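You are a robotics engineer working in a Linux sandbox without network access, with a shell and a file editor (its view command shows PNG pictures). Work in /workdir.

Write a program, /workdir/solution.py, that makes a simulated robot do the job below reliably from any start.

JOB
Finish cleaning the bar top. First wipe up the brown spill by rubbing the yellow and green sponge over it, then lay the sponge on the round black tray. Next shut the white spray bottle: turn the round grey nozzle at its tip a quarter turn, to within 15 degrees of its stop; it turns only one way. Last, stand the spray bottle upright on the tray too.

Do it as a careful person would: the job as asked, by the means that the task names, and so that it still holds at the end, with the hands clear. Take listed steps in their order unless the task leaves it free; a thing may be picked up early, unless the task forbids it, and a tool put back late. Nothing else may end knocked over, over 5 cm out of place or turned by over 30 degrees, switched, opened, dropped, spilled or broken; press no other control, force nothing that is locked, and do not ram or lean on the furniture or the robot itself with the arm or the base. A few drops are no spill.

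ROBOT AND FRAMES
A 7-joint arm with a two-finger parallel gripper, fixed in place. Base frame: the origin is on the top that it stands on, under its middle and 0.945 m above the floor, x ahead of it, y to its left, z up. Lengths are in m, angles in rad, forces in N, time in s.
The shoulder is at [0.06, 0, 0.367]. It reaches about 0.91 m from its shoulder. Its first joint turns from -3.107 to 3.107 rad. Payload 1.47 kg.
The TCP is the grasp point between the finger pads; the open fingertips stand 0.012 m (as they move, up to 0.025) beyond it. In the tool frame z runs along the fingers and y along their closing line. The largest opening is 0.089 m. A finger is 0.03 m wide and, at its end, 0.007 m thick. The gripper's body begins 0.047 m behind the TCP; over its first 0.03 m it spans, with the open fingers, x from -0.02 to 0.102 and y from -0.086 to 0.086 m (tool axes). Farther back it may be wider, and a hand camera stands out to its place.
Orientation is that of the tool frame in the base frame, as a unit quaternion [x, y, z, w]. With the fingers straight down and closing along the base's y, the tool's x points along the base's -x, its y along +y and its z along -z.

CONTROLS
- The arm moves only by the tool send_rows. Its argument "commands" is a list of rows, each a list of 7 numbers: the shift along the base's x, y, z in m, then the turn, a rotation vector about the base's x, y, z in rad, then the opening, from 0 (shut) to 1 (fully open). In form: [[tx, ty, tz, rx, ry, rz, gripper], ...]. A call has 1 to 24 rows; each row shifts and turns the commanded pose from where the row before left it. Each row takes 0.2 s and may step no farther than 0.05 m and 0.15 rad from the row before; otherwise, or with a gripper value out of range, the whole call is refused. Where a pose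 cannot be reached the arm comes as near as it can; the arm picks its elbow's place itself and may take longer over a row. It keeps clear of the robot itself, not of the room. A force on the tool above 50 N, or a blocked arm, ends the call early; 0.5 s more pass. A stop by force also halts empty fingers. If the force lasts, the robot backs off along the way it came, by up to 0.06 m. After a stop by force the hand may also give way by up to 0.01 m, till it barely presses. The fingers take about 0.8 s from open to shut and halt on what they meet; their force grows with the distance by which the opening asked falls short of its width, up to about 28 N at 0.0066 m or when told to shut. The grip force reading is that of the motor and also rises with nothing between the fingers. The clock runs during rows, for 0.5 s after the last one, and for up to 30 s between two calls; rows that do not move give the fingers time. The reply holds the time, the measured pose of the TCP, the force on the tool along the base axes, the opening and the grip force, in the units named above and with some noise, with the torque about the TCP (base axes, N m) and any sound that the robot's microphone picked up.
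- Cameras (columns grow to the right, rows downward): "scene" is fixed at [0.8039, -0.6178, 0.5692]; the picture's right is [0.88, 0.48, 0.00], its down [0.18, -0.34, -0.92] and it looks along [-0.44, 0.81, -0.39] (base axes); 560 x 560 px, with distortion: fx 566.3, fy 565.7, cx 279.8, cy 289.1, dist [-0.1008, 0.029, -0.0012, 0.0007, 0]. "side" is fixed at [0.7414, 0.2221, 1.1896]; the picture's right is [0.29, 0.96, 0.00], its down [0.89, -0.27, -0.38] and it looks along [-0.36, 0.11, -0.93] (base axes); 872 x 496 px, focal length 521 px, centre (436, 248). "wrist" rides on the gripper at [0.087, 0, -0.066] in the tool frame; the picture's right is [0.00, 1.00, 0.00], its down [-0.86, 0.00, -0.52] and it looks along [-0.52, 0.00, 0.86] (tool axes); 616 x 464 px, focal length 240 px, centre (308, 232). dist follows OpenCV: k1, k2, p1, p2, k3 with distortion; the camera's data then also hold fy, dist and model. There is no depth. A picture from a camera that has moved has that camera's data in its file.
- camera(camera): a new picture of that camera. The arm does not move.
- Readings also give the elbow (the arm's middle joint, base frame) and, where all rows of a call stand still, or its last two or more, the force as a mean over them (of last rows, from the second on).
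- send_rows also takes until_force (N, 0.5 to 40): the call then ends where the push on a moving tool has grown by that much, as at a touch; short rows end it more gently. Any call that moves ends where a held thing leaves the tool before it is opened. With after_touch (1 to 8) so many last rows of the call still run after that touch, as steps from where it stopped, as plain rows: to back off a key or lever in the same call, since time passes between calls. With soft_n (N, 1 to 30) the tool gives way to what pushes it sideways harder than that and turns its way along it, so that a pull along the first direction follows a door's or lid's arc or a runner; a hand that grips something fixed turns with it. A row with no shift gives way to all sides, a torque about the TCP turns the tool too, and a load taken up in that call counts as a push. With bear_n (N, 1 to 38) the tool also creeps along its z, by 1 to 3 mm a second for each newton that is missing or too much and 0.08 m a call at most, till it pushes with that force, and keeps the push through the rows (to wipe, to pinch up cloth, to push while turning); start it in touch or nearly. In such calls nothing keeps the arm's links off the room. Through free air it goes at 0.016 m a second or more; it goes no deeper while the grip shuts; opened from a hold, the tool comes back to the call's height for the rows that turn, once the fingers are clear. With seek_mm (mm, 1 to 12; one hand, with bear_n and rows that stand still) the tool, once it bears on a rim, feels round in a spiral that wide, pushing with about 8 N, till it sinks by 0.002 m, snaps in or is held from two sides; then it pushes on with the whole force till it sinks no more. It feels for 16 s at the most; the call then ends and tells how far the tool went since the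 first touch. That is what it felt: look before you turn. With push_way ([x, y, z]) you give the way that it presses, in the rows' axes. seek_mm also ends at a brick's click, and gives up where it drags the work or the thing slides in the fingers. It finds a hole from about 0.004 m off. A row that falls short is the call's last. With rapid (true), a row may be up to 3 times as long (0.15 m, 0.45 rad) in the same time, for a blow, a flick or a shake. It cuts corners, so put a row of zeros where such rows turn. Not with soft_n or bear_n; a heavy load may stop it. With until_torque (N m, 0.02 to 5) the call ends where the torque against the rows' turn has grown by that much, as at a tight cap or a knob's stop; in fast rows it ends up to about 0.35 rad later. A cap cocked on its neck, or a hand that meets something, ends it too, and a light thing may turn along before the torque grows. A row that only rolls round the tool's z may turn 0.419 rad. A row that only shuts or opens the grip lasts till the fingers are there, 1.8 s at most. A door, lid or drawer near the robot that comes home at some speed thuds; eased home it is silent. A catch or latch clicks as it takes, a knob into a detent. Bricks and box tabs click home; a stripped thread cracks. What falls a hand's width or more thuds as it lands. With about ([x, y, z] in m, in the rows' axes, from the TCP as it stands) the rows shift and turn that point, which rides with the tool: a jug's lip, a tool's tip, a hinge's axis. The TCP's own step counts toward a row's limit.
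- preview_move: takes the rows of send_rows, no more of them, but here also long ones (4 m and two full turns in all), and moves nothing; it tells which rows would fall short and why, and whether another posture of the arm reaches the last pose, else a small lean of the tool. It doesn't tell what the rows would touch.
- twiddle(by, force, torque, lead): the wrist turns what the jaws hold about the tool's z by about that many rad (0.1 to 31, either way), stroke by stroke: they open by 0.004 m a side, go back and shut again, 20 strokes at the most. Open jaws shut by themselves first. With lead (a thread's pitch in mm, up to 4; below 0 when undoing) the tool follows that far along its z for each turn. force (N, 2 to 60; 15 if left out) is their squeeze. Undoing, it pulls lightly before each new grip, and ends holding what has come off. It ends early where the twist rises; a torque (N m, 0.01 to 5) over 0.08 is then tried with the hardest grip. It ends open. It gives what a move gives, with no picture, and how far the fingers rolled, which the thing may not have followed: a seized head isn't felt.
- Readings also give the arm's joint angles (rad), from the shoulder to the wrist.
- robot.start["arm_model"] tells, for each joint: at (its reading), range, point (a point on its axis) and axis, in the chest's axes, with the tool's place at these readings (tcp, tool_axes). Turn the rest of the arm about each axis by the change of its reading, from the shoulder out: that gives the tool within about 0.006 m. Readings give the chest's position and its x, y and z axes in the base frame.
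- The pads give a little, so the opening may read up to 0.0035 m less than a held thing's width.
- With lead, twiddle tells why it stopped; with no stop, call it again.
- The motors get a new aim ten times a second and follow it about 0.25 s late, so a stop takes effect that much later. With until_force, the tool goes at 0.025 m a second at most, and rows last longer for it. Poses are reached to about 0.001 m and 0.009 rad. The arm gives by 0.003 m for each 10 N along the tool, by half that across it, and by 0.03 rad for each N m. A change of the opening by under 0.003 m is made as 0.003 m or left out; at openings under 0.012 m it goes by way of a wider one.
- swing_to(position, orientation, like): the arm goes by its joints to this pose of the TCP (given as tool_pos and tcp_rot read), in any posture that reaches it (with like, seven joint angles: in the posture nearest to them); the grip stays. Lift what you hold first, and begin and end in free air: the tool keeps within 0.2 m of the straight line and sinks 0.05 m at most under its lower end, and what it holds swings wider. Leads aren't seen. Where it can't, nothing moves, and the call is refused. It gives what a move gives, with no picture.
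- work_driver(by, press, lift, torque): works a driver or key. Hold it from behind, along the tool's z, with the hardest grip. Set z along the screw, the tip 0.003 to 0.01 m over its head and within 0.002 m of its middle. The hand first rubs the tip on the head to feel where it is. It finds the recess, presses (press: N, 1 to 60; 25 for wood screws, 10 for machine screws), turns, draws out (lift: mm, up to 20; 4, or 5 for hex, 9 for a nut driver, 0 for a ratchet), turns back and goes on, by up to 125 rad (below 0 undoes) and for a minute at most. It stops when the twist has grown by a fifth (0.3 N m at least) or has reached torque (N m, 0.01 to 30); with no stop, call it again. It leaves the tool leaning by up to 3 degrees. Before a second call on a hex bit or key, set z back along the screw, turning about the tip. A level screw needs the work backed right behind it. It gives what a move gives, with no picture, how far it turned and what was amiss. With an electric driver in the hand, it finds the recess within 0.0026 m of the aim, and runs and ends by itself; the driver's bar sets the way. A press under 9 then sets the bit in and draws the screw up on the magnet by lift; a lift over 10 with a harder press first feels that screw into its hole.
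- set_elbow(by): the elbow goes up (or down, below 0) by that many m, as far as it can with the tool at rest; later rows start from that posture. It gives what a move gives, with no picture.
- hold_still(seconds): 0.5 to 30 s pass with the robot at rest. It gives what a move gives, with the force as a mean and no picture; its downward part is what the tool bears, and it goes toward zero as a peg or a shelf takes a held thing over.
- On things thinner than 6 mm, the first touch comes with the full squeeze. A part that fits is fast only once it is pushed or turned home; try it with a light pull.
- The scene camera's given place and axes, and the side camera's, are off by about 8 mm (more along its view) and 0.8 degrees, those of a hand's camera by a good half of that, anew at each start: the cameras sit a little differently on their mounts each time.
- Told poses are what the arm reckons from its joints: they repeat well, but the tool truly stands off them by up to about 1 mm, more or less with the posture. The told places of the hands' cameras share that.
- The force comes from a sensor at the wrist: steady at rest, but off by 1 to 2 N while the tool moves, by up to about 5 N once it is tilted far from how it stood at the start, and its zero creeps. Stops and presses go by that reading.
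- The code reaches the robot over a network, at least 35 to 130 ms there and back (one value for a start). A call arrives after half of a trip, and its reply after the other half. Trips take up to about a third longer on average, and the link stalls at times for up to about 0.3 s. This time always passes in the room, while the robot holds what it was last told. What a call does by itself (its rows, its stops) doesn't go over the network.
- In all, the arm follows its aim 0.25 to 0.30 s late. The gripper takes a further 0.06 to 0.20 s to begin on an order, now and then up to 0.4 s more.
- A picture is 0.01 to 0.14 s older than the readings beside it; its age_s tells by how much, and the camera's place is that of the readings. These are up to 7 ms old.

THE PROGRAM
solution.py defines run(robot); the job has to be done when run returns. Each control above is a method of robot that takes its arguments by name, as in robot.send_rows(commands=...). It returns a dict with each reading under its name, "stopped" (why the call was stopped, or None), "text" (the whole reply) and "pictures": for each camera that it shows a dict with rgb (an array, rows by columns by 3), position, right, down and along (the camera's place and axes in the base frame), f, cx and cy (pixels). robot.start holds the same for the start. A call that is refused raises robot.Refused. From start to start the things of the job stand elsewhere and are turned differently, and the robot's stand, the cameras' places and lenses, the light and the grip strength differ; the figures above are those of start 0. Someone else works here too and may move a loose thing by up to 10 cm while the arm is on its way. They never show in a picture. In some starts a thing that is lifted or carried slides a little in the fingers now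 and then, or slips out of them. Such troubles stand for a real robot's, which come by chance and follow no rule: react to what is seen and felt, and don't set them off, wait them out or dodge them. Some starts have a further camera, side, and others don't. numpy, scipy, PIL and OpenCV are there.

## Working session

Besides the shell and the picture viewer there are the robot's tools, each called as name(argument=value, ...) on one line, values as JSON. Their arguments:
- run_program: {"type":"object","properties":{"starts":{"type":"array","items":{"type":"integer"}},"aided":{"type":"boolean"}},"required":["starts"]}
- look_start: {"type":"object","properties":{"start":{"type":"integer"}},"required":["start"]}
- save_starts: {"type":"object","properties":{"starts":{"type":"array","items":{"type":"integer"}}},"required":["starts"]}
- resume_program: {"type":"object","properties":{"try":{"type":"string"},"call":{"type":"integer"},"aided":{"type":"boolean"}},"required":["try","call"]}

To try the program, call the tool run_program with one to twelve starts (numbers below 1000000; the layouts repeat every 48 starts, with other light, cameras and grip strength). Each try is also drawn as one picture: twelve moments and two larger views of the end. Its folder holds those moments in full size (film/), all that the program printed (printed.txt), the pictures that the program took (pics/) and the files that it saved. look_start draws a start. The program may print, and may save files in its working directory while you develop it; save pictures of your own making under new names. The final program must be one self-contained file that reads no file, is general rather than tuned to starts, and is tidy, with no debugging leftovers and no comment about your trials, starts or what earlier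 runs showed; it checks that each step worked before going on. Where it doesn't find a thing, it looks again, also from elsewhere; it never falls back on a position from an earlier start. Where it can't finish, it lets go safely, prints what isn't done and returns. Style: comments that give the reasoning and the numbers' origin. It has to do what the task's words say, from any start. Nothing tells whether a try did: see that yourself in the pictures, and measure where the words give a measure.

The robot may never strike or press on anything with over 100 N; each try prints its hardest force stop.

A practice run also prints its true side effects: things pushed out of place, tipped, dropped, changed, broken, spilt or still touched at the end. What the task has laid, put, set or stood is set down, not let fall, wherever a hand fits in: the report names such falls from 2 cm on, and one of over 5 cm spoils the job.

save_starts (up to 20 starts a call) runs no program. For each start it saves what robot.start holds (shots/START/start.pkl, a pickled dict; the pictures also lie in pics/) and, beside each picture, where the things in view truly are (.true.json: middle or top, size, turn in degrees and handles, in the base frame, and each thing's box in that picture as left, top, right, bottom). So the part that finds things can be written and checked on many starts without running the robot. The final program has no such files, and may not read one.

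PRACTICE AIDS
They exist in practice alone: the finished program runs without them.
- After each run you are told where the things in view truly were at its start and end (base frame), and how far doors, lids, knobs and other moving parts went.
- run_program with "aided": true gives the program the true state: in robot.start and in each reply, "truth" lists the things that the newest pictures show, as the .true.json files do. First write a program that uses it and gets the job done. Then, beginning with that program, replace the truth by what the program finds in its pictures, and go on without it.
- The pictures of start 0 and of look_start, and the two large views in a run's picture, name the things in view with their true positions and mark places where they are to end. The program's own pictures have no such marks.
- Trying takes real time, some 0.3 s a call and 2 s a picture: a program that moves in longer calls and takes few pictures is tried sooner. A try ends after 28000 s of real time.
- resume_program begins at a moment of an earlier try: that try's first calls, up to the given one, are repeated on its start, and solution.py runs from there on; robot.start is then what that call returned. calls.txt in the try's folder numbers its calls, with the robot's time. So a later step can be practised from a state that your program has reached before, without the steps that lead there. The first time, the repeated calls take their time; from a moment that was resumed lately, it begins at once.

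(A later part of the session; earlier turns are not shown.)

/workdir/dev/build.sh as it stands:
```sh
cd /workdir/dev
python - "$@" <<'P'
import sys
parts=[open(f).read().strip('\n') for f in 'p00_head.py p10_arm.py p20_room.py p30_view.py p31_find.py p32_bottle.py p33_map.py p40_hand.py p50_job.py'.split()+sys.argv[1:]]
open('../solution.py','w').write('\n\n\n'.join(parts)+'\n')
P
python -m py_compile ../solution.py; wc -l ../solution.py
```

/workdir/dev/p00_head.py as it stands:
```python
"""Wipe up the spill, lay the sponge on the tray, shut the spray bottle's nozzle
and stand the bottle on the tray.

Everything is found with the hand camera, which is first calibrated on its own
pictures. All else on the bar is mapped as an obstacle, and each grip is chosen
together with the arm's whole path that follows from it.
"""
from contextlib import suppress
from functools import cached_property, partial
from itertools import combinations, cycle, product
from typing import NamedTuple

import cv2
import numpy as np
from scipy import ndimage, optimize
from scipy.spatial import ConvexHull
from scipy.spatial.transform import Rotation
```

```bash
cd /workdir/dev; cat p30_view.py p31_find.py
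```

```text
# ---------------------------------------------------------------- pictures

BODY_EDGE = np.array([0.022, 0, -0.047])     # the gripper's body fills the picture below this
FAR = 3.0
BURNT = 249                                  # from here on, allowing for grain, a channel is clipped
COLUMN_BALLS = [(z * EZ, COLUMN_RADIUS) for z in np.arange(0.12, 0.41, 0.04)]


def ramp(values, zero, one):
    return np.clip((values - zero) / (one - zero), 0, 1)


def box_corners(low, high):
    return np.array(list(product(*zip(low, high))), float)


def tamed(misses, scale):
    """Residuals whose squares grow only logarithmically, so that outliers count little."""
    return np.sign(misses) * scale * np.sqrt(np.log1p((misses / scale) ** 2))


class Mount:
    """How the hand camera really sits: a shift and a turn, in its own axes, from
    its told pose. They are a few millimetres and half a degree, too much for the
    0.014 m long nozzle, so they are measured from the survey's pictures."""

    SPREAD = np.array([0.005] * 3 + [0.008] * 3)

    def __init__(self):
        self.error = np.zeros(6)
        self.bar_colour = np.full(3, 215.0)

    @staticmethod
    def correct(origin, axes, error):
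        return origin + axes @ error[:3], axes @ Rotation.from_rotvec(error[3:]).as_matrix()

    def calibrate(self, views):
        """Make the rays to matching spots of any two pictures meet. Most spots
        are wood grain, whose rays must also meet on the bar top, at z = 0."""
        pairs = []
        self.balance(views)
        for i, j in combinations(range(len(views)), 2):
            (rays_i, looks_i), (rays_j, looks_j) = views[i].spots, views[j].spots
            if min(len(rays_i), len(rays_j)) > 1:
                pairs += [(i, j, *rays_i[m.queryIdx], *rays_j[m.trainIdx])
                          for m, second in cv2.BFMatcher().knnMatch(looks_i, looks_j, k=2)
                          if m.distance < 0.75 * second.distance]
        if len(pairs) < 60:
            return False
        pairs = np.array(pairs)
        i, j = pairs[:, :2].astype(int).T
        told = [np.array([view.told[k] for view in views]) for k in (0, 1)]

        def misses(error):
            """By how many pixels each pair's rays miss each other, and the bar top."""
            origin, axes = self.correct(*told, error)
            a, b, base = apply(axes[i], pairs[:, 2:5]), apply(axes[j], pairs[:, 5:]), origin[j] - origin[i]
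            normal = np.cross(a, b)
            sine = np.linalg.norm(normal, axis=1) + 1e-9
            far_a, far_b = ((np.cross(base, v) * normal).sum(1) / sine ** 2 for v in (b, a))
            far = np.hypot(far_a, far_b) + 0.1
            height = (origin[i, 2] + far_a * a[:, 2] + origin[j, 2] + far_b * b[:, 2]) / 2
            return views[0].f / far * np.array([(base * normal).sum(1) / sine, height * sine])

        # From afar a shift looks much like a turn; the near fingertips tell them apart,
        # provided that they are found side by side, about where they are told to be.
        self.error = np.zeros(6)
        fingers = self.finger_misses(views)
        off = fingers(self.error)
        weight = 5 * (abs(off).max() < 30 and abs(off[0] - off[2]) < 6)
        for gate in (8, 3, 1.2):                 # pairs that miss by more pixels are left out
            good = abs(misses(self.error)) < gate
            good[1] &= good[0]
            self.error = optimize.least_squares(
                lambda e: np.concatenate([tamed(misses(e)[good], gate / 5),
                                          0.3 * e / self.SPREAD, weight * fingers(e)]),
                self.error, x_scale=self.SPREAD).x
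        return good[0].sum() > 60 and (abs(self.error) < 5 * self.SPREAD).all()

    def balance(self, views):
        """The pale bar top, which is the brightest fifth of the pictures, is the
        yardstick for all colours, whatever the light. Where it is burnt out, its
        hue is taken from the brightest pixels that are not."""
        def brightest(pixels):
            return np.median(pixels[pixels.sum(1) >= np.percentile(pixels.sum(1), 80)], 0)

        pixels = np.concatenate([view.rgb[view.open][::7] for view in views]).astype(float)
        hue = brightest(pixels[pixels.max(1) < BURNT])
        self.bar_colour = hue * (brightest(pixels) / hue).max()

    def finger_misses(self, views):
        """A function of the error: by how many pixels the model's fingertips miss
        the top and the inner corner of their outlines. In the brightest of all
        pictures, pixel by pixel, only the black fingers stay dark."""
        fine = 4
        bright = np.max([view.rgb for view in views], 0).mean(-1, dtype=np.float32)
        bright = cv2.resize(cv2.GaussianBlur(bright, (0, 0), 0.7), None, fx=fine, fy=fine)
        half, tip = views[0].gap / 2, fingertip(views[0].gap)
        marks, seen = [], []
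        for side in (-1, 1):
            marks += [(0.0133, side * (half + 0.004), tip), (-0.0133, side * (half + 0.001), tip)]
            pos, rot = views[0].tool
            u, v = np.round(fine * views[0].project(pos + rot @ [0, side * half, tip - 0.008])).astype(int)
            window = bright[v - 55 * fine:v + 40 * fine, u - 45 * fine:u + 45 * fine]
            dark, light = np.percentile(window, 10), np.median(window[:10 * fine])
            blobs, _ = ndimage.label(window <= dark + 0.3 * (light - dark))
            finger = blobs == 1 + np.bincount(blobs.ravel())[1:].argmax()
            top = (finger.sum(1) > 6 * fine).argmax()
            inner = np.nonzero(finger.sum(0) > 2 * fine)[0][::side][:1].sum()
            seen += [(v + top + 0.5) / fine - 55.5, (u + inner + 0.5) / fine - 45.5]
        seen = (np.array(seen) - views[0].centre[[1, 0, 1, 0]]) / views[0].f
        told = np.mean([(view.tool[0] + np.array(marks) @ view.tool[1].T - view.told[0]) @ view.told[1]
                        for view in views], 0)

        def misses(error):
            origin, axes = self.correct(np.zeros(3), np.eye(3), error)
            own = (told - origin) @ axes
            return views[0].f * (own[range(4), [1, 0, 1, 0]] / own[:, 2] - seen)

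        return misses


class View:
    """One picture from the hand camera."""

    def __init__(self, picture, mount, tool, gap, robot_balls):
        self.rgb, self.mount = picture["rgb"], mount
        self.tool, self.gap, self.robot_balls = tool, gap, robot_balls
        self.f, self.centre = picture["f"], np.array([picture["cx"], picture["cy"]]) - 0.5
        axes = np.column_stack([picture[name] for name in ("right", "down", "along")])
        self.told = np.array(picture["position"], float), Rotation.from_matrix(axes).as_matrix()
        self.shape = self.rgb.shape[:2]

    @property
    def pose(self):
        return self.mount.correct(*self.told, self.mount.error)

    def own_rays(self, pixels):
        flat = (np.asarray(pixels, float) - self.centre) / self.f
        return unit(np.concatenate([flat, np.ones_like(flat[..., :1])], -1))

    def project(self, points):
        origin, axes = self.pose
        own = (points - origin) @ axes
        return self.centre + self.f * own[..., :2] / np.maximum(own[..., 2:], 1e-3)

    def onto(self, pixels, height):
        """Where the pixels' rays meet a level plane."""
        origin, axes = self.pose
        rays = self.own_rays(pixels) @ axes.T
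        return origin + rays * (height - origin[2]) / np.minimum(rays[..., 2:], -1e-3)

    def read(self, image, points, outside=0):
        """The image's values where these points appear."""
        pixels = np.clip(self.project(points), -9, 9999).astype(np.float32)
        table = np.zeros((-(-pixels[..., 0].size // 1000) * 1000, 2), np.float32)
        table[:pixels[..., 0].size] = pixels.reshape(-1, 2)
        values = cv2.remap(np.asarray(image, np.float32), table.reshape(-1, 1000, 2), None,
                           cv2.INTER_LINEAR, borderValue=(outside,) * 3)
        return values.reshape(-1, *image.shape[2:])[:pixels[..., 0].size].reshape(points.shape[:-1] + image.shape[2:])

    def level_picture(self, image, grid, height):
        """The same for a whole level grid, raised to this height; but much faster."""
        origin, axes = self.pose
        first = grid[0, 0]
        own = np.array([grid[0, 1] - first, grid[1, 0] - first, first + height * EZ - origin]) @ axes
        lens = np.array([[self.f, 0, self.centre[0]], [0, self.f, self.centre[1]], [0, 0, 1]])
        return cv2.warpPerspective(image, lens @ own.T, grid.shape[1::-1],
                                   flags=cv2.INTER_LINEAR | cv2.WARP_INVERSE_MAP)

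    @cached_property
    def free_depth(self):
        """How far each pixel sees before it meets the robot; FAR where it does not."""
        rays = self.own_rays(np.stack(np.indices(self.shape)[::-1], -1)).astype(np.float32)
        origin, axes = self.told
        depth = np.full(self.shape, FAR, np.float32)
        depth[int(self.project(self.tool[0] + self.tool[1] @ BODY_EDGE)[1]):] = 0
        for centre, radius in [*zip(*self.robot_balls), *COLUMN_BALLS]:
            own = (centre - origin) @ axes
            distance = np.linalg.norm(own)
            if distance > 0.03:
                behind = rays @ (own / distance).astype(np.float32) > np.sqrt(1 - ((radius + 0.004) / distance) ** 2)
                depth[behind] = np.minimum(depth[behind], distance - radius)
        for box in (PLATE, ([*POLE - 0.03, 0.1], [*POLE + 0.03, 0.5])):
            outline = box_corners(*box)
            if ((outline - origin) @ axes[:, 2]).min() > 0.02:
                hull = cv2.convexHull(self.project(outline).astype(np.int32))
                behind = cv2.fillConvexPoly(np.zeros(self.shape, np.uint8), hull, 1) > 0
                depth[behind] = np.minimum(depth[behind], box_distance(origin, *box))
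        return depth

    @cached_property
    def open(self):
        """The pixels that show no part of the robot."""
        return self.free_depth == FAR

    def shows(self, points):
        """Which points are in the picture, and not behind the robot."""
        return self.read(self.free_depth, points) > np.linalg.norm(points - self.pose[0], axis=-1)

    @cached_property
    def tints(self):
        """Lightness, log(green / red) and log(blue / green), against the bar top."""
        colour = (self.rgb / self.mount.bar_colour).astype(np.float32)
        # A burnt-out channel is brighter than it reads; it gets the brightest one's value.
        colour = np.where(self.rgb < BURNT, colour, colour.max(-1, keepdims=True))
        red, green, blue = np.moveaxis(cv2.GaussianBlur(colour, (0, 0), 0.6) + 0.02, -1, 0)
        a, b = np.log(green / red), np.log(blue / green)
        # Brown loses its red first, which is then judged from its blue.
        brownish = (self.rgb[..., 0] >= BURNT) & (self.rgb[..., 1] < BURNT) & (b > -0.35)
        return green.copy(), np.where(brownish, np.minimum(a, 0.7 * b), a), b

    # The colours, each from 0 to 1. In the two tints the bar and all that is white,
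    # grey or black lie at (0, 0) to (0.1, 0.1), the scourer near (0.5, -0.25), the
    # foam (-0.05, -0.5), the collar (0.8, 0.07), the spill (-0.17, -0.24), and the
    # floor (-0.2, -0.12) at a lightness of 0.3. The limits lie between these.

    @property
    def green(self):
        _, a, b = self.tints
        return ramp(a, 0.12, 0.3) * ramp(b, -0.04, -0.11)

    @property
    def yellow(self):
        _, a, b = self.tints
        return ramp(a - 0.8 * b, 0.1, 0.22) * ramp(b, -0.12, -0.25) * (1 - self.green)

    @cached_property
    def teal(self):
        light, a, b = self.tints
        return ramp(a, 0.17, 0.35) * ramp(b, -0.1, -0.04) * ramp(light, 0.06, 0.1)

    @property
    def brown(self):
        light, a, b = self.tints
        return (ramp(b, -0.07, -0.15) * ramp(a, -0.04, -0.1) * ramp(a, -0.36, -0.28)
                * ramp(light, 0.4, 0.5) * (1 - self.yellow))

    @cached_property
    def white(self):
        light, a, b = self.tints
        return ramp(light, 0.35, 0.5) * ramp(np.hypot(a - 0.05, b - 0.05), 0.27, 0.17)

    @property
    def black(self):
        light, a, b = self.tints
        return ramp(light, 0.72, 0.58) * ramp(a + b, -0.14, -0.04) * ramp(a, 0.28, 0.2)

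    @property
    def floor(self):
        light, a, b = self.tints
        return (light < 0.6) & (a + b < -0.05) & (a > -0.45) & (b > -0.4)

    @cached_property
    def past_fingers(self):
        """The open pixels, and those round the black fingers that are pale or coloured."""
        by_fingers = (self.free_depth > 0) & (self.free_depth < 0.13)
        return self.open | by_fingers & ((self.tints[0] > 0.65) | (self.green + self.yellow > 0.5))

    @cached_property
    def edge_layers(self):
        light, a, b = self.tints
        return np.dstack([np.log(light), a, b, self.teal])

    @cached_property
    def spots(self):
        """Rays to distinctive spots, and what each looks like."""
        grey = cv2.convertScaleAbs(cv2.cvtColor(self.rgb, cv2.COLOR_RGB2GRAY),
                                   alpha=max(1, 210 / self.mount.bar_colour[1]))
        sift = cv2.SIFT_create(1500, contrastThreshold=0.012, enable_precise_upscale=True)
        spots, looks = sift.detectAndCompute(grey, self.open.astype(np.uint8))
        return self.own_rays(np.reshape([spot.pt for spot in spots], (-1, 2))), looks

# ---------------------------------------------------------------- finding things

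def level_grid(height, step, middle=(0.45, 0), half=(0.7, 1.0)):
    """Points on a level plane; by default over all that is in reach."""
    x, y = (m + np.arange(-h, h + step / 2, step) for m, h in zip(middle[:2], half))
    return np.stack(np.broadcast_arrays(x[:, None], y, height), -1)


def votes(views, colour, points):
    """For each point: the sum of this colour over the views, and how many see it."""
    seen = [view.shows(points).astype(np.float32) for view in views]
    return (sum(view.read(getattr(view, colour), points) * s for view, s in zip(views, seen)), sum(seen))


def find_tray(views, near=None):
    """The place where a black disc of the tray's size fits best, with none round it."""
    step = 0.004
    grid = level_grid(TRAY_RIM, step) if near is None else level_grid(TRAY_RIM, step, near.place, (0.36, 0.36))
    black, seen = votes(views, "black", grid)
    radius = level_distance(level_grid(0, step, (0, 0), (0.2, 0.2)), 0)
    inside, round_it = ramp(radius, TRAY_RADIUS + step / 2, TRAY_RADIUS - step / 2), radius < 0.2
    share = np.minimum(seen, 1) * (2 * black / np.maximum(seen, 1e-6) - 1)
    score = cv2.filter2D(share, -1, (2 * inside - 1) * round_it, borderType=cv2.BORDER_CONSTANT)
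    if near is not None:
        # Where too little of the rim shows, the tray is taken to have stayed.
        score -= 1500 * level_distance(grid, near.place)
    place = grid.reshape(-1, 3)[score.argmax()] * [1, 1, 0]
    distance = level_distance(grid, place)
    within, ring = distance < TRAY_RADIUS, abs(distance - TRAY_RADIUS - 0.015) < 0.008
    if (np.minimum(seen, 1)[within].mean() > (0.6 if near is None else 0.15)
            and black[within].sum() > 0.6 * seen[within].sum() and black[ring].sum() <= 0.4 * seen[ring].sum()):
        return Thing(place)
    return None


def find_spill(views):
    """Points all over the spill: the smoothest brown patch with pale bar top round
    it. The cork coaster has its colour and size, but is more speckled than wood."""
    step = 0.003
    grid = level_grid(0, step)
    brown, seen = votes(views, "brown", grid)
    patches, _ = ndimage.label(ndimage.binary_opening(brown > np.maximum(0.4 * seen, 1.3), iterations=2))
    grains = [abs(cv2.GaussianBlur(view.tints[0], (0, 0), 0.7) / cv2.GaussianBlur(view.tints[0], (0, 0), 2) - 1)
              for view in views]
    best, least = None, np.inf
    for k in 1 + np.nonzero(np.bincount(patches.ravel())[1:] * step ** 2 > 0.0025)[0]:
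        patch = ndimage.binary_fill_holes(patches == k)
        inner = grid[ndimage.binary_erosion(patch, iterations=4)]
        ring = grid[abs(ndimage.distance_transform_edt(~patch) * step - 0.025) < 0.008]
        speckles = []
        for view, grain in zip(views, grains):
            pale = ring[view.read((view.tints[0] > 0.8) & view.open, ring) > 0.99]
            if len(inner) and view.read(view.brown * view.open, inner).mean() > 0.85 and len(pale) > len(ring) / 2:
                speckles.append([np.median(view.read(grain, points)) for points in (inner, pale)])
        if len(speckles) > 1:
            own, wood = np.median(speckles, 0)
            # Wood's grain is about 0.005, cork's 0.01 to 0.02; burnt-out wood shows none.
            if own < min(least, 1.3 * max(wood, 0.005)):
                best, least = grid[patch], own
    return best


def spill_remains(views, spill):
    """The points round the former spill that are brown in any view (a lamp's
    glare can hide them in another), and the share of it that the views show."""
    step = 0.002
    grid = level_grid(0, step, spill.mean(0), np.ptp(spill, axis=0) / 2 + 0.03)
    brown, seen = np.zeros(grid.shape[:2], bool), np.zeros(len(spill), bool)
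    for view in views:
        clear = view.open & ~ndimage.binary_dilation(view.green + view.yellow > 0.5, iterations=4)
        brown |= view.read(view.brown * clear, grid) > 0.5
        seen |= view.read(clear, spill) > 0.5
    return grid[ndimage.binary_opening(brown, np.ones((2, 2)))], seen.mean()


def sponge_skin(step=0.003):
    """Points on the sponge about its middle, their normals times area, and which are green."""
    points, normals = [], []
    for axis, side in product(range(3), (-1, 1)):
        counts = np.where(np.arange(3) == axis, 1, np.round(SPONGE / step)).astype(int)
        face = ((np.indices(counts).reshape(3, -1).T + 0.5) / counts - 0.5) * SPONGE
        face[:, axis] = side * SPONGE[axis] / 2
        points.append(face)
        normals.append(0 * face + side * np.eye(3)[axis] * SPONGE.prod() / SPONGE[axis] / len(face))
    points = np.concatenate(points)
    return points, np.concatenate(normals), points[:, 2] > SPONGE[2] / 2 - SCOURER


def find_sponge(views, tray=None, rests=tuple(SPONGE_RESTS)):
    """The pose in which the sponge's model covers the most green and yellow
    pixels and the fewest others."""
    skin, normals, is_green = sponge_skin()
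    # Red: what a green point earns; green: what a yellow one earns; blue: seen at all.
    gains = [(np.dstack([v.green, v.yellow]) @ np.float32([[2, 1.2, 0], [1.2, 2, 0]]) + np.float32([-1, -1, 1]))
             * v.past_fingers[..., None] for v in views]

    def thing(x, rest):
        on_tray = tray is not None and level_distance(x[:2], tray.place[:2]) < TRAY_FLAT
        return Thing(np.array([x[0], x[1], TRAY_FLOOR * on_tray]), x[2], rest)

    def cover(x, rest, used):
        """Pixels matched less pixels missed, pixels seen, and pixels in all."""
        own = SPONGE_RESTS[rest].T
        points = thing(x, rest).to_base(skin @ own + sponge_size(rest)[2] / 2 * EZ)
        facing, sums = normals @ own @ turn(EZ, x[2]).T, np.zeros(3)
        for k in used:
            rays = views[k].pose[0] - points
            area = np.maximum((rays * facing).sum(1), 0) * views[k].f ** 2 / (rays ** 2).sum(1) ** 1.5
            gain = views[k].read(gains[k], points)
            sums += area @ np.where(is_green, gain[:, 0], gain[:, 1]), area @ gain[:, 2], area.sum()
        return sums

    guesses = []
    for view in views:
        blobs, count = ndimage.label(ndimage.binary_opening((view.green + view.yellow > 0.5) & view.past_fingers))
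        for k in 1 + np.nonzero(np.bincount(blobs.ravel())[1:] > 100)[0]:
            place = view.onto(np.argwhere(blobs == k).mean(0)[::-1], 0.025)
            size = (blobs == k).sum() * (np.linalg.norm(place - view.pose[0]) / view.f) ** 2
            if (0.0012 < size < 0.04 and level_distance(place, 0) < 1.2
                    and all(level_distance(place, other) > 0.025 for other in guesses)):
                guesses.append(place)
    trials = []
    for place, rest in product(guesses, rests):
        used = [k for k, view in enumerate(views) if view.read(np.ones(view.shape), place[None])[0]]
        turns = np.arange(0, 2 * np.pi if rest in ("side", "end") else np.pi, np.pi / 8)
        score, yaw = max((cover(np.array([*place[:2], yaw]), rest, used)[0], yaw) for yaw in turns)
        trials.append((score, np.array([*place[:2], yaw]), rest, used))
    best, most = None, 0
    for _, x, rest, used in sorted(trials, key=lambda trial: -trial[0])[:5]:
        x = optimize.minimize(lambda x: -cover(x, rest, used)[0], x, method="Nelder-Mead", options=dict(
            initial_simplex=x + np.vstack([np.zeros(3), np.diag([0.012, 0.012, 0.3])]), xatol=5e-4, fatol=1)).x
        score, seen, whole = cover(x, rest, used)
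        if score > max(most, 0.55 * seen) and seen > 0.3 * whole:
            best, most = thing(x, rest), score
    return best
```

```bash
cd /workdir/dev; cat p32_bottle.py p33_map.py
```

```text
# ---------------------------------------------------------------- seeing the bottle

def rod(axis, middle, radius, ends):
    """Corners of a cylinder along x or z."""
    ring = radius * heading(np.arange(20) * np.pi / 10)
    ring = ring if axis is EZ else ring[:, [2, 0, 1]]
    return np.concatenate([middle + ring + end * axis for end in ends])


def slab(outline, half_width, bevel):
    """Corners of a flat part with this side outline (x, z) and bevelled edges, given in mm."""
    outline = np.array(outline)
    inner = outline - bevel * np.sign(outline - outline.mean(0))
    return np.array([(x, side * y, z) for side in (-1, 1)
                     for ring, y in ((outline, half_width - bevel), (inner, half_width)) for x, z in ring]) / 1000


WHITE, GREY, TEAL = 1, 2, 3
# The bottle's upper half as convex parts, traced from rectified close views.
BOTTLE_PARTS = [(colour, corners, ConvexHull(corners).equations) for colour, corners in (
    (GREY, rod(EX, NOZZLE_Z * EZ, NOZZLE_RADIUS, (NOZZLE_TIP, NOZZLE_ROOT))),
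    (WHITE, slab([(-43, 247.3), (-43, 268.8), (18.5, 267), (30.5, 260), (37, 236), (-10, 237)], 12, 2)),
    (WHITE, slab([(14, 238), (35, 244), (38.5, 230), (33, 227)], 12, 1)),
    (TEAL, rod(EZ, 0, 0.0102, (0.226, 0.24))),
    (TEAL, rod(EZ, 0, 0.0158, (0.209, 0.226))),
    (TEAL, slab([(-39.7, 246), (-31.5, 244), (-38.5, 222), (-45.5, 222)], 6.5, 1)),
    (TEAL, slab([(-45.5, 222), (-38.5, 222), (-38.5, 201.5), (-42.8, 201.5)], 6.5, 1)),
    (WHITE, rod(EZ, 0, 0.0135, (0.18, 0.209))))]


def bottle_colours(view, bottle, pixels):
    """The colour of the model that each pixel's ray meets first, or 0."""
    origin, axes = view.pose
    start, rays = bottle.to_own(origin), view.own_rays(pixels) @ axes.T @ turn(EZ, bottle.yaw)
    colours, nearest = np.zeros(len(rays), int), np.full(len(rays), np.inf)
    for colour, _, planes in BOTTLE_PARTS:
        rate = rays @ planes[:, :3].T + 1e-12
        far = -(planes[:, :3] @ start + planes[:, 3]) / rate
        enters, leaves = np.where(rate < 0, far, 0).max(1), np.where(rate > 0, far, np.inf).min(1)
        hit = (enters < leaves) & (enters < nearest)
        colours[hit], nearest[hit] = colour, enters[hit]
    return colours


def bottle_edges(view, bottle):
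    """Points on the model's outlines that this view should show (bottle's frame),
    their outward normals in the picture, and the colours inside and outside."""
    points, normals, own = [], [], []
    for colour, corners, _ in BOTTLE_PARTS:
        pixels = view.project(bottle.to_base(corners))
        hull = cv2.convexHull(pixels.astype(np.float32), returnPoints=False)[:, 0]
        hull = np.append(hull, hull[0])
        sides = np.diff(pixels[hull], axis=0)
        length = np.concatenate([[0], np.linalg.norm(sides, axis=1).cumsum()])
        at = np.arange(0.5, length[-1], max(2.5, length[-1] / 100))
        points.append(np.column_stack([np.interp(at, length, c) for c in corners[hull].T]))
        normals.append(unit(sides[np.searchsorted(length, at) - 1, ::-1] * [1, -1]))
        own += [colour] * len(at)
    points, normals = np.concatenate(points), np.concatenate(normals)
    pixels = view.project(bottle.to_base(points))
    inside, outside = (bottle_colours(view, bottle, pixels + side * normals) for side in (-0.5, 0.5))
    shown = (inside == own) & (outside != own) & (points[:, 2] > NECK_Z - 0.003) & view.shows(bottle.to_base(points))
    return points[shown], normals[shown], inside[shown], outside[shown]


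def edge_strengths(view, pixels, normals, inside, outside, offsets):
    """How much like the model's edge the picture looks, from 0 to 1, at these
    offsets along each normal: a change of teal the right way round where the
    model has one, else any step in lightness or tint."""
    line = pixels[:, None] + offsets[:, None] * normals[:, None]
    within, beyond = (cv2.remap(view.edge_layers, (line + side * normals[:, None]).astype(np.float32), None,
                                cv2.INTER_LINEAR, borderMode=cv2.BORDER_REPLICATE) for side in (-1, 1))
    step = within - beyond
    teal = ((inside == TEAL) * 1.0 - (outside == TEAL))[:, None]
    plain = np.linalg.norm(step[..., :3], axis=-1)
    return np.where(teal != 0, np.clip(teal * step[..., 3], 0, 1) ** 0.5 * plain / (plain + 0.15),
                    plain / (plain + 0.1))


def align_bottle(views, bottle, reach, count, ways=(EX, EY)):
    """The pose within `reach` metres along two ways (and as far round, at the nozzle)
    whose outlines lie best on the pictures' edges, and the sum of their strengths."""
    def moved(by):
        return Thing(bottle.place + by[:2] @ ways, bottle.yaw + by[2] / 0.045)

    moves = np.array(list(product(np.linspace(-reach, reach, count), repeat=3)))
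    total = np.zeros(len(moves))
    for view in views:
        points, normals, inside, outside = bottle_edges(view, bottle)
        if len(points):
            pixels = view.project(bottle.to_base(points))
            rates = [((view.project(moved(by).to_base(points)) - pixels) * normals).sum(1) / 1e-4
                     for by in 1e-4 * np.eye(3)]
            shifts = np.round(4 * moves @ rates).astype(int)
            most = abs(shifts).max()
            table = edge_strengths(view, pixels, normals, inside, outside, np.arange(-most, most + 1) / 4)
            # A coarse search must not step over an edge.
            table = ndimage.maximum_filter1d(table, 1 + 2 * int(0.5 * most / count), axis=1)
            total += table[np.arange(len(points)), shifts + most].sum(1)
    best = (total * (1 - 0.02 * np.linalg.norm(moves / reach, axis=1))).argmax()
    return moved(moves[best]), total[best]


def as_seen(view, bottle):
    """The pose shifted across the line of sight, by up to 0.004 m, to suit this one
    view. That takes out what is left of the errors of the camera and the arm."""
    ways = tool_frame(bottle.place + NOZZLE_Z * EZ - view.pose[0], view.pose[1][:, 0]).T[:2]
    for reach in (0.003, 0.001):
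        bottle, _ = align_bottle([view], bottle, reach, 9, ways)
    return bottle


def bottle_match(views, bottle):
    """How well the pictures bear a pose out: the mean strength of its edges, marked
    down where too little of its teal is teal, or of its white is white. A true pose
    scores 0.6 to 0.8, chance edges about 0.3."""
    strengths, shares = [], {TEAL: [], WHITE: []}
    for view in views:
        points, normals, inside, outside = bottle_edges(view, bottle)
        if len(points):
            pixels = view.project(bottle.to_base(points))
            strengths += list(edge_strengths(view, pixels, normals, inside, outside, np.linspace(-1, 1, 5)).max(1))
            broad = bottle_colours(view, bottle, pixels - 3.5 * normals) == inside
            for colour, image in ((TEAL, view.teal), (WHITE, view.white)):
                deeper = (pixels - 1.5 * normals)[broad & (inside == colour)]
                shares[colour] += list(ndimage.map_coordinates(image, deeper.T[::-1], order=1))
    if len(strengths) < 60:
        return 0.0
    return np.mean(strengths) * np.prod([min(1, np.mean(share) / 0.6) for share in shares.values() if len(share) > 8])


def fit_bottle(views, guess):
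    """The bottle's exact pose, if it stands within about 0.015 m of the guess."""
    for reach, count in ((0.012, 13), (0.004, 9), (0.0012, 9)):
        guess, _ = align_bottle(views, guess, reach, count)
    return guess if bottle_match(views, guess) > 0.5 else None


def find_bottle(views, guess=None):
    """Look for teal at the collar's height, where the views agree on it, and try
    the model there in all headings. The label, a can and a dish are teal too."""
    grid = (level_grid(COLLAR_Z + guess.place[2], 0.004, guess.place, (0.2, 0.2)) if guess
            else level_grid(COLLAR_Z, 0.004))
    teal = ndimage.gaussian_filter(votes(views, "teal", grid)[0], 2)
    peaks = np.argwhere((teal == ndimage.maximum_filter(teal, 7)) & (teal > 0.25 * teal.max()) & (teal > 0.1))
    starts = [(guess, views)] if guess else []
    for i, j in sorted(peaks, key=lambda p: -teal[tuple(p)])[:8]:
        round_it = grid[max(i - 4, 0):i + 5, max(j - 4, 0):j + 5]
        used = sorted(views, key=lambda v: -(v.read(v.teal, round_it) * v.shows(round_it)).sum())[:4]
        # The peak lies on the collar, or is drawn towards the trigger.
        trials = [align_bottle(used, Thing(grid[i, j] - COLLAR_Z * EZ + back * heading(yaw), yaw), 0.012, 7)
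                  for yaw, back in product(np.arange(20) * np.pi / 10, (0, 0.022))]
        starts += [(start, used) for start, _ in sorted(trials, key=lambda trial: -trial[1])[:3]]
    fits = [(fit_bottle(used, start), used) for start, used in starts]
    return max((fit for fit in fits if fit[0]), key=lambda fit: bottle_match(fit[1], fit[0]), default=[None])[0]


def nozzle_scores(views, bottle):
    """How well the views bear out each angle, in degrees from 0 (shut) to 90
    (open). The grey nozzle has two white labels, 28 degrees wide and a quarter
    turn apart: OFF is on top when it is shut, SPRAY when it is open. Each edge
    of theirs that is in sight counts for an angle if it is there, else against."""
    round_it = np.arange(-150, 151)               # from the top towards +y
    normals = heading(np.radians(round_it))[:, [2, 1, 0]]
    along = np.linspace(NOZZLE_TIP + 0.002, NOZZLE_ROOT - 0.003, 12)[:, None, None] * EX
    angles, scores = np.arange(91), np.zeros(91)
    for view in views:
        points = as_seen(view, bottle).to_base(along + NOZZLE_Z * EZ + (NOZZLE_RADIUS + 0.0005) * normals)
        facing = (unit(view.pose[0] - points[6]) * (normals @ turn(EZ, bottle.yaw).T)).sum(1)
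        weight = ndimage.minimum_filter1d(ramp(facing, 0.25, 0.6) * view.shows(points[6]), 17)
        light = np.percentile(view.read(view.edge_layers[..., 0], points), 70, axis=0)
        light = ndimage.uniform_filter1d(light, 9)
        rise = np.roll(light, -7) - np.roll(light, 7)
        for middle, side in product((0, 90), (-1, 1)):
            edge = middle - angles + 14 * side - round_it[0]
            scores += weight[edge] * (np.tanh(-side * rise[edge] / 0.2) - 0.35)
    return scores


# ---------------------------------------------------------------- mapping the rest

def bare_margins(view, tray):
    """For each pixel, how many pixels away the nearest one is that does not show
    bare bar top, spill, tray, floor or robot. Clear glass and polished steel take on
    these colours, but give themselves away by their edges."""
    light, a, b = view.tints
    even = cv2.morphologyEx(light, cv2.MORPH_GRADIENT, np.ones((3, 3))) < 0.12 * (light + 0.3)
    below = view.onto(np.stack(np.indices(view.shape)[::-1], -1), TRAY_RIM)
    pale = (light > 0.55) & (abs(a) < 0.17) & (abs(b) < 0.2) | (view.brown > 0.3)
    black_behind = (level_distance(below, tray.place) < TRAY_RADIUS) | ~view.open
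    dark = black_behind & (view.black > 0.5) | view.floor
    return ndimage.distance_transform_edt((pale | dark) & even).astype(np.float32)


def near(mask, distance):
    """The cells of the map within this distance of a marked one."""
    return ndimage.distance_transform_edt(~mask) * Room.GRID_STEP <= distance


def group_sizes(mask):
    """For each marked cell, how many hang together with it."""
    groups, _ = ndimage.label(mask, np.ones((3, 3, 3)))
    return np.bincount(groups.ravel())[groups]


def find_rims(views):
    """Middles and radii of the rims of glasses. Of a clear glass little else shows, but
    its rim is a thin dark line that all views put on the same level circle."""
    step = 0.003
    grid = level_grid(0, step)
    radius = level_distance(level_grid(0, step, (0, 0), (0.06, 0.06)), 0)
    lines = []
    for view in views:
        dark = cv2.morphologyEx(view.edge_layers[..., 0], cv2.MORPH_BLACKHAT, np.ones((5, 5)))
        lines.append(np.dstack([cv2.dilate(ramp(dark, 0.03, 0.12), np.ones((2, 2))) * view.open, view.open]))
    best, size = np.zeros(grid.shape[:2]), np.zeros((*grid.shape[:2], 2))
    for height in np.arange(0.08, 0.3, 0.006):
        total = sum(view.level_picture(line, grid, height) for view, line in zip(views, lines))
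        share = total[..., 0] / (total[..., 1] + 1)      # one view alone proves little
        for r in np.arange(0.028, 0.051, step):
            on, beside = ramp(abs(radius - r), step, 0), ramp(abs(abs(radius - r) - 0.008), step, 0)
            score = cv2.filter2D(share, -1, on / on.sum() - beside / beside.sum())
            size[score > best] = height, r
            best = np.maximum(best, score)
    # A rim scores 0.4 to 0.6, lines that meet by chance up to 0.3.
    peaks = (best == ndimage.maximum_filter(best, 9)) & (best > 0.32)
    return [(place + height * EZ, r) for place, (height, r) in zip(grid[peaks], size[peaks])]


def map_clutter(views, room, spill):
    """A grid of distances to the other things on the bar. A cell is empty if a
    view looks through it at a bare surface. Of the rest, those count that rise
    from a footprint, and those above one that account for what nothing else in
    the pictures does, like the rim of a clear glass."""
    step = Room.GRID_STEP
    cells = Room.GRID_LOW + step * np.stack(np.indices((*Room.GRID_SHAPE[:2], int(TALLEST / step))), -1)
    ground = cells[:, :, 0] + 0.006 * EZ
    margins = [bare_margins(view, room.tray) for view in views]
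    floor, seen = votes(views, "floor", ground)
    bare = sum((view.read(margin, ground) > 1.5) & view.shows(ground) for view, margin in zip(views, margins))
    known = ((room.bottle_distance(ground + 0.05 * EZ) < 0.015) | (room.sponge_distance(ground) < 0.025)
             | (level_distance(ground, room.tray.place) < TRAY_RADIUS + 0.018)
             | (box_distance(ground, *PLATE) < 0.015))
    known[tuple(np.round((spill - Room.GRID_LOW)[:, :2] / step).astype(int).T)] = True
    footprint = ndimage.gaussian_filter(np.where(known, 0, 1 - bare / np.maximum(seen, 1)), 1) > 0.5

    def emptied(view, margin, points):
        half_cell = 0.7 * step * view.f / np.linalg.norm(points - view.pose[0], axis=-1)
        return (view.read(margin, points) > half_cell) & view.shows(points)

    against = np.repeat(2 * known[..., None], cells.shape[2], -1)
    for view, margin in zip(views, margins):
        left = against <= 1
        against[left] += emptied(view, margin, cells[left])
    solid, layer, footed = np.zeros(against.shape, bool), footprint, near(footprint, 0.03)
    for k in range(1, solid.shape[2]):
        # Things widen upwards by one in three at most.
        layer = solid[..., k] = (layer if k % 3 else near(layer, step)) & footed & (against[..., k] == 0)
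    solid[solid] = room.bottle_distance(cells[solid]) > 0.02

    # The bar's own edge looks like a footprint, but has no glass above it.
    inland = ~near(ndimage.binary_opening(floor > 0.7 * seen + 0.1, iterations=3), 0.07)
    loose = (against <= 1) & ~solid & inland[..., None]
    loose[loose] = room.bottle_distance(cells[loose]) > 0.03
    looks, support = 0, -2 * against[loose]
    for view, margin in zip(views, margins):
        drawn = np.zeros(view.shape, bool)
        pixels = np.round(view.project(cells[solid | known[..., None] & (cells[..., 2] < 0.035)])).astype(int)
        drawn[tuple(pixels[((pixels >= 0) & (pixels < view.shape[::-1])).all(1)].T[::-1])] = True
        unexplained = view.open & (ndimage.distance_transform_edt(~drawn) > 4)
        support += (view.read(unexplained, cells[loose]) > 0.5) & ~emptied(view, margin, cells[loose])
        looks += view.shows(cells[loose])
    loose[loose] = support >= np.where(footed[np.nonzero(loose)[:2]], np.clip(looks - 1, 2, 3), 4)
    # Rays that cross by chance leave a few cells; high up, near the camera, some dozens.
    loose &= group_sizes(loose) >= 8
    solid |= loose & ((group_sizes(loose | solid) >= 40) | (cells[..., 2] < 0.2))

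    height = (solid * cells[..., 2]).max(-1, keepdims=True)
    for middle, radius in find_rims(views):
        if room.bottle_distance(middle) > 0.02:
            within = level_distance(ground, middle) < radius + 0.005      # the bowl may bulge
            height[within] = np.maximum(height[within], middle[2])
    # Pale tops come out up to 0.02 m too low. What is lower than the sponge is left out.
    filled = (step * np.arange(Room.GRID_SHAPE[2]) <= height + 0.021) & (height > 0.035)
    return step * ndimage.distance_transform_edt(~filled).astype(np.float32)
```

```bash
cd /workdir/dev; sh build.sh; grep -n -i "spy\|truth\|pickle\|open(" ../solution.py | head; python -m pyflakes ../solution.py 2>&1 | head; md5sum ../solution.py; cp ../solution.py clean_33.py
```

```text
2144 ../solution.py
648:    def open(self):
python3.13: No module named pyflakes
73a45a54cbcc37deb49b31b3ff6b8f8e  ../solution.py
```

run_program(starts=[277795,475775,766794,606786,940436,56325])

```text
start 277795: the program ran to its end; ended at 336 s after 229 calls; force stops 0; side effects: none; picture: runs/033_start277795/film.png
truly, at the start (base frame, m): sponge middle [0.623, 0.629, 0.016]; round tray middle [0.636, 0.212, 0.012], turned -135.0 degrees; spray bottle nozzle middle [0.306, 0.315, 0.259], turned to 90.0 degrees (shut 0.0, open 90.0); spray bottle middle [0.33, 0.272, 0.135], turned -61.0 degrees; spray bottle trigger middle [0.312, 0.304, 0.225], turned to -0.0 degrees (shut 0.0, open 20.0); plain tall glass middle [0.484, -0.039, 0.113], turned -135.0 degrees; ice cube middle [0.44, -0.166, 0.07], turned -102.0 degrees; ice cube middle [0.399, -0.172, 0.07], turned -127.0 degrees; ice cube middle [0.382, -0.204, 0.073], turned -136.0 degrees; coaster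 middle [0.403, 0.113, 0.003], turned -127.0 degrees; sugar dish middle [0.293, -0.011, 0.014], turned -135.0 degrees; ice cube middle [0.464, -0.194, 0.067], turned -141.0 degrees
truly, at the end (base frame, m): sponge middle [0.651, 0.285, 0.02]; round tray middle [0.636, 0.212, 0.012], turned -135.0 degrees; spray bottle nozzle middle [0.59, 0.218, 0.263], turned to 0.0 degrees (shut 0.0, open 90.0); spray bottle middle [0.568, 0.174, 0.139], turned -116.0 degrees; spray bottle trigger middle [0.584, 0.206, 0.229], turned to -0.0 degrees (shut 0.0, open 20.0); ice cube middle [0.786, -0.01, 0.221], turned -128.0 degrees; ice cube middle [0.773, 0.001, 0.194], turned -141.0 degrees; ice cube middle [0.796, 0.02, 0.194], turned -137.0 degrees; ice cube middle [0.801, -0.013, 0.195], turned -141.0 degrees; twist-off cap middle [0.912, 0.368, 0.226], turned -105.0 degrees; sugar-rimmed glass middle [0.79, 0.004, 0.113], turned -135.0 degrees; scored flap middle [0.786, 0.363, 0.095], turned to 0.0 degrees (shut 0.0, open 80.0); pour spout middle [1.031, 0.267, 0.301], turned -111.0 degrees; ring pull middle [0.795, 0.383, 0.097], turned to -0.0 degrees (shut 0.0, open 85.0); plain tall glass middle [0.484, -0.039, 0.113], turned -135.0 degrees
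truly, parts that move: spray bottle nozzle turns from 0 (shut) to 90 (open) degrees: 90 at the start, -0 to 90 on the way, 0 at the end; spray bottle trigger turns from 0 (shut) to 20 (open) degrees: -0 at the start, -0 to -0 on the way, -0 at the end; ring pull turns from 0 (shut) to 85 (open) degrees: -0 at the start, -0 to -0 on the way, -0 at the end; scored flap turns from 0 (shut) to 80 (open) degrees: 0 at the start, 0 to 0 on the way, 0 at the end; top bar drawer unit drawer slides from 0 (shut) to 475 (open) mm: 0 at the start, 0 to 0 on the way, 0 at the end; second bar drawer unit drawer slides from 0 (shut) to 475 (open) mm: 0 at the start, 0 to 0 on the way, 0 at the end
The spill is wiped up, the nozzle is shut, and sponge and bottle are on the tray.

start 475775: the program ran to its end; ended at 341 s after 220 calls; force stops 0; side effects: none; picture: runs/033_start475775/film.png
truly, at the start (base frame, m): sponge middle [0.544, 0.622, 0.016]; round tray middle [0.636, 0.212, 0.012], turned -135.0 degrees; spray bottle nozzle middle [0.213, 0.373, 0.259], turned to 90.0 degrees (shut 0.0, open 90.0); spray bottle middle [0.261, 0.363, 0.135], turned -11.0 degrees; spray bottle trigger middle [0.225, 0.37, 0.225], turned to -0.0 degrees (shut 0.0, open 20.0)
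truly, at the end (base frame, m): sponge middle [0.701, 0.236, 0.02]; round tray middle [0.636, 0.213, 0.012], turned -135.0 degrees; spray bottle nozzle middle [0.527, 0.255, 0.263], turned to 0.0 degrees (shut 0.0, open 90.0); spray bottle middle [0.533, 0.207, 0.139], turned -83.0 degrees; ice cube middle [0.786, -0.01, 0.221], turned -128.0 degrees; ice cube middle [0.773, 0.001, 0.194], turned -141.0 degrees; ice cube middle [0.796, 0.02, 0.194], turned -137.0 degrees; plain tall glass middle [0.484, -0.039, 0.113], turned -135.0 degrees; sugar-rimmed glass middle [0.79, 0.004, 0.113], turned -135.0 degrees; coaster middle [0.403, 0.113, 0.003], turned -127.0 degrees; ice cube middle [0.44, -0.166, 0.07], turned -102.0 degrees
truly, parts that move: spray bottle nozzle turns from 0 (shut) to 90 (open) degrees: 90 at the start, -0 to 90 on the way, 0 at the end; spray bottle trigger turns from 0 (shut) to 20 (open) degrees: -0 at the start, -0 to -0 on the way, -0 at the end; ring pull turns from 0 (shut) to 85 (open) degrees: -0 at the start, -0 to -0 on the way, -0 at the end; scored flap turns from 0 (shut) to 80 (open) degrees: 0 at the start, 0 to 0 on the way, 0 at the end
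inspect: the hand has met something on its way
inspect: the hand has met something on its way
The spill is wiped up, the nozzle is shut, and sponge and bottle are on the tray.

start 766794: the program ran to its end; ended at 306 s after 197 calls; force stops 0; side effects: none; picture: runs/033_start766794/film.png
truly, at the start (base frame, m): sponge middle [0.631, 0.615, 0.016]; round tray middle [0.636, 0.212, 0.012], turned -135.0 degrees; spray bottle nozzle middle [0.186, 0.327, 0.259], turned to 90.0 degrees (shut 0.0, open 90.0); spray bottle middle [0.234, 0.34, 0.135], turned 16.0 degrees; spray bottle trigger middle [0.198, 0.33, 0.225], turned to -0.0 degrees (shut 0.0, open 20.0)
truly, at the end (base frame, m): sponge middle [0.705, 0.187, 0.02]; round tray middle [0.636, 0.212, 0.012], turned -135.0 degrees; spray bottle nozzle middle [0.524, 0.237, 0.263], turned to 0.9 degrees (shut 0.0, open 90.0); spray bottle middle [0.57, 0.253, 0.139], turned 20.0 degrees; spray bottle trigger middle [0.535, 0.241, 0.229], turned to -0.0 degrees (shut 0.0, open 20.0); ice cube middle [0.786, -0.01, 0.221], turned -128.0 degrees; ice cube middle [0.773, 0.001, 0.194], turned -141.0 degrees; ice cube middle [0.796, 0.02, 0.194], turned -137.0 degrees; twist-off cap middle [0.912, 0.368, 0.226], turned -105.0 degrees; sugar-rimmed glass middle [0.79, 0.004, 0.113], turned -135.0 degrees; scored flap middle [0.786, 0.363, 0.095], turned to 0.0 degrees (shut 0.0, open 80.0); plain tall glass middle [0.484, -0.039, 0.113], turned -135.0 degrees; ring pull middle [0.795, 0.383, 0.097], turned to -0.0 degrees (shut 0.0, open 85.0); pour spout middle [1.031, 0.267, 0.301], turned -111.0 degrees
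truly, parts that move: spray bottle nozzle turns from 0 (shut) to 90 (open) degrees: 90 at the start, 0.9 to 90 on the way, 0.9 at the end; spray bottle trigger turns from 0 (shut) to 20 (open) degrees: -0 at the start, -0 to -0 on the way, -0 at the end; ring pull turns from 0 (shut) to 85 (open) degrees: -0 at the start, -0 to -0 on the way, -0 at the end; scored flap turns from 0 (shut) to 80 (open) degrees: 0 at the start, 0 to 0 on the way, 0 at the end
The spill is wiped up, the nozzle is shut, and sponge and bottle are on the tray.

start 606786: the program ran to its end; ended at 303 s after 194 calls; force stops 0; side effects: none; picture: runs/033_start606786/film.png
truly, at the start (base frame, m): sponge middle [0.539, 0.569, 0.016]; round tray middle [0.601, 0.177, 0.012], turned -135.0 degrees; spray bottle nozzle middle [0.223, 0.179, 0.259], turned to 90.0 degrees (shut 0.0, open 90.0); spray bottle middle [0.244, 0.134, 0.135], turned -66.0 degrees; spray bottle trigger middle [0.229, 0.167, 0.225], turned to -0.0 degrees (shut 0.0, open 20.0)
truly, at the end (base frame, m): sponge middle [0.67, 0.184, 0.02]; round tray middle [0.601, 0.177, 0.012], turned -135.0 degrees; spray bottle nozzle middle [0.489, 0.154, 0.263], turned to 0.1 degrees (shut 0.0, open 90.0); spray bottle middle [0.536, 0.167, 0.139], turned 15.0 degrees; spray bottle trigger middle [0.501, 0.157, 0.229], turned to -0.0 degrees (shut 0.0, open 20.0); ice cube middle [0.751, -0.045, 0.221], turned -128.0 degrees; ice cube middle [0.737, -0.035, 0.194], turned -141.0 degrees; ice cube middle [0.76, -0.016, 0.194], turned -137.0 degrees; ice cube middle [0.766, -0.049, 0.195], turned -141.0 degrees
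truly, parts that move: spray bottle nozzle turns from 0 (shut) to 90 (open) degrees: 90 at the start, 0.1 to 90 on the way, 0.1 at the end; spray bottle trigger turns from 0 (shut) to 20 (open) degrees: -0 at the start, -0 to -0 on the way, -0 at the end; ring pull turns from 0 (shut) to 85 (open) degrees: -0 at the start, -0 to -0 on the way, -0 at the end; scored flap turns from 0 (shut) to 80 (open) degrees: 0 at the start, 0 to 0 on the way, 0 at the end; top bar drawer unit drawer slides from 0 (shut) to 475 (open) mm: 0 at the start, 0 to 0 on the way, 0 at the end
The spill is wiped up, the nozzle is shut, and sponge and bottle are on the tray.

start 940436: the program ran to its end; ended at 304 s after 187 calls; force stops 0; side effects: none; picture: runs/033_start940436/film.png
truly, at the start (base frame, m): sponge middle [0.57, 0.513, 0.016]; round tray middle [0.636, 0.212, 0.012], turned -135.0 degrees; spray bottle nozzle middle [0.284, 0.252, 0.259], turned to 90.0 degrees (shut 0.0, open 90.0); spray bottle middle [0.306, 0.208, 0.135], turned -63.0 degrees; plain tall glass middle [0.484, -0.039, 0.113], turned -135.0 degrees; spray bottle trigger middle [0.29, 0.241, 0.225], turned to -0.0 degrees (shut 0.0, open 20.0); ice cube middle [0.44, -0.166, 0.07], turned -102.0 degrees; ice cube middle [0.399, -0.172, 0.07], turned -127.0 degrees; ice cube middle [0.464, -0.194, 0.067], turned -141.0 degrees; ice cube middle [0.382, -0.204, 0.073], turned -136.0 degrees; ice cube middle [0.786, -0.01, 0.221], turned -128.0 degrees; ice cube middle [0.416, -0.168, 0.047], turned -166.0 degrees; ice cube middle [0.773, 0.001, 0.194], turned -141.0 degrees; ice cube middle [0.363, -0.226, 0.069], turned -98.0 degrees; ice cube middle [0.485, -0.206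, 0.047], turned -117.0 degrees; ice cube middle [0.414, -0.236, 0.061], turned -69.0 degrees
truly, at the end (base frame, m): sponge middle [0.71, 0.211, 0.02]; round tray middle [0.636, 0.212, 0.012], turned -135.0 degrees; spray bottle nozzle middle [0.524, 0.199, 0.263], turned to 0.6 degrees (shut 0.0, open 90.0); spray bottle middle [0.571, 0.214, 0.139], turned 17.0 degrees; spray bottle trigger middle [0.536, 0.203, 0.229], turned to -0.0 degrees (shut 0.0, open 20.0); ice cube middle [0.786, -0.01, 0.221], turned -128.0 degrees; ice cube middle [0.773, 0.001, 0.194], turned -141.0 degrees; ice cube middle [0.796, 0.02, 0.194], turned -137.0 degrees; ice cube middle [0.801, -0.013, 0.195], turned -141.0 degrees; twist-off cap middle [0.912, 0.368, 0.226], turned -105.0 degrees; plain tall glass middle [0.484, -0.039, 0.113], turned -135.0 degrees; sugar-rimmed glass middle [0.79, 0.004, 0.113], turned -135.0 degrees
truly, parts that move: spray bottle nozzle turns from 0 (shut) to 90 (open) degrees: 90 at the start, 0.5 to 90 on the way, 0.6 at the end; spray bottle trigger turns from 0 (shut) to 20 (open) degrees: -0 at the start, -0 to -0 on the way, -0 at the end; ring pull turns from 0 (shut) to 85 (open) degrees: -0 at the start, -0 to -0 on the way, -0 at the end; scored flap turns from 0 (shut) to 80 (open) degrees: 0 at the start, 0 to 0 on the way, 0 at the end; top bar drawer unit drawer slides from 0 (shut) to 475 (open) mm: 0 at the start, 0 to 0 on the way, 0 at the end
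The spill is wiped up, the nozzle is shut, and sponge and bottle are on the tray.

start 56325: the program ran to its end; ended at 377 s after 239 calls; force stops 0; side effects: none; picture: runs/033_start56325/film.png
truly, at the start (base frame, m): sponge middle [0.593, 0.595, 0.016]; round tray middle [0.601, 0.177, 0.012], turned -135.0 degrees; spray bottle nozzle middle [0.296, 0.349, 0.259], turned to 90.0 degrees (shut 0.0, open 90.0); spray bottle middle [0.275, 0.304, 0.135], turned -115.0 degrees; spray bottle trigger middle [0.29, 0.337, 0.225], turned to -0.0 degrees (shut 0.0, open 20.0); plain tall glass middle [0.449, -0.074, 0.113], turned -135.0 degrees
truly, at the end (base frame, m): sponge middle [0.628, 0.245, 0.02]; round tray middle [0.601, 0.177, 0.012], turned -135.0 degrees; spray bottle nozzle middle [0.627, 0.144, 0.263], turned to 0.0 degrees (shut 0.0, open 90.0); spray bottle middle [0.582, 0.123, 0.139], turned -155.0 degrees; spray bottle trigger middle [0.615, 0.139, 0.229], turned to -0.0 degrees (shut 0.0, open 20.0); ice cube middle [0.751, -0.045, 0.221], turned -128.0 degrees; ice cube middle [0.737, -0.035, 0.194], turned -141.0 degrees; ice cube middle [0.76, -0.016, 0.194], turned -137.0 degrees
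truly, parts that move: spray bottle nozzle turns from 0 (shut) to 90 (open) degrees: 90 at the start, -0 to 90 on the way, 0 at the end; spray bottle trigger turns from 0 (shut) to 20 (open) degrees: -0 at the start, -0 to -0 on the way, -0 at the end; ring pull turns from 0 (shut) to 85 (open) degrees: -0 at the start, -0 to -0 on the way, -0 at the end; scored flap turns from 0 (shut) to 80 (open) degrees: 0 at the start, 0 to 0 on the way, 0 at the end; top bar drawer unit drawer slides from 0 (shut) to 475 (open) mm: 0 at the start, 0 to 0 on the way, 0 at the end; second bar drawer unit drawer slides from 0 (shut) to 475 (open) mm: 0 at the start, 0 to 0 on the way, 0 at the end
The spill is wiped up, the nozzle is shut, and sponge and bottle are on the tray.
```

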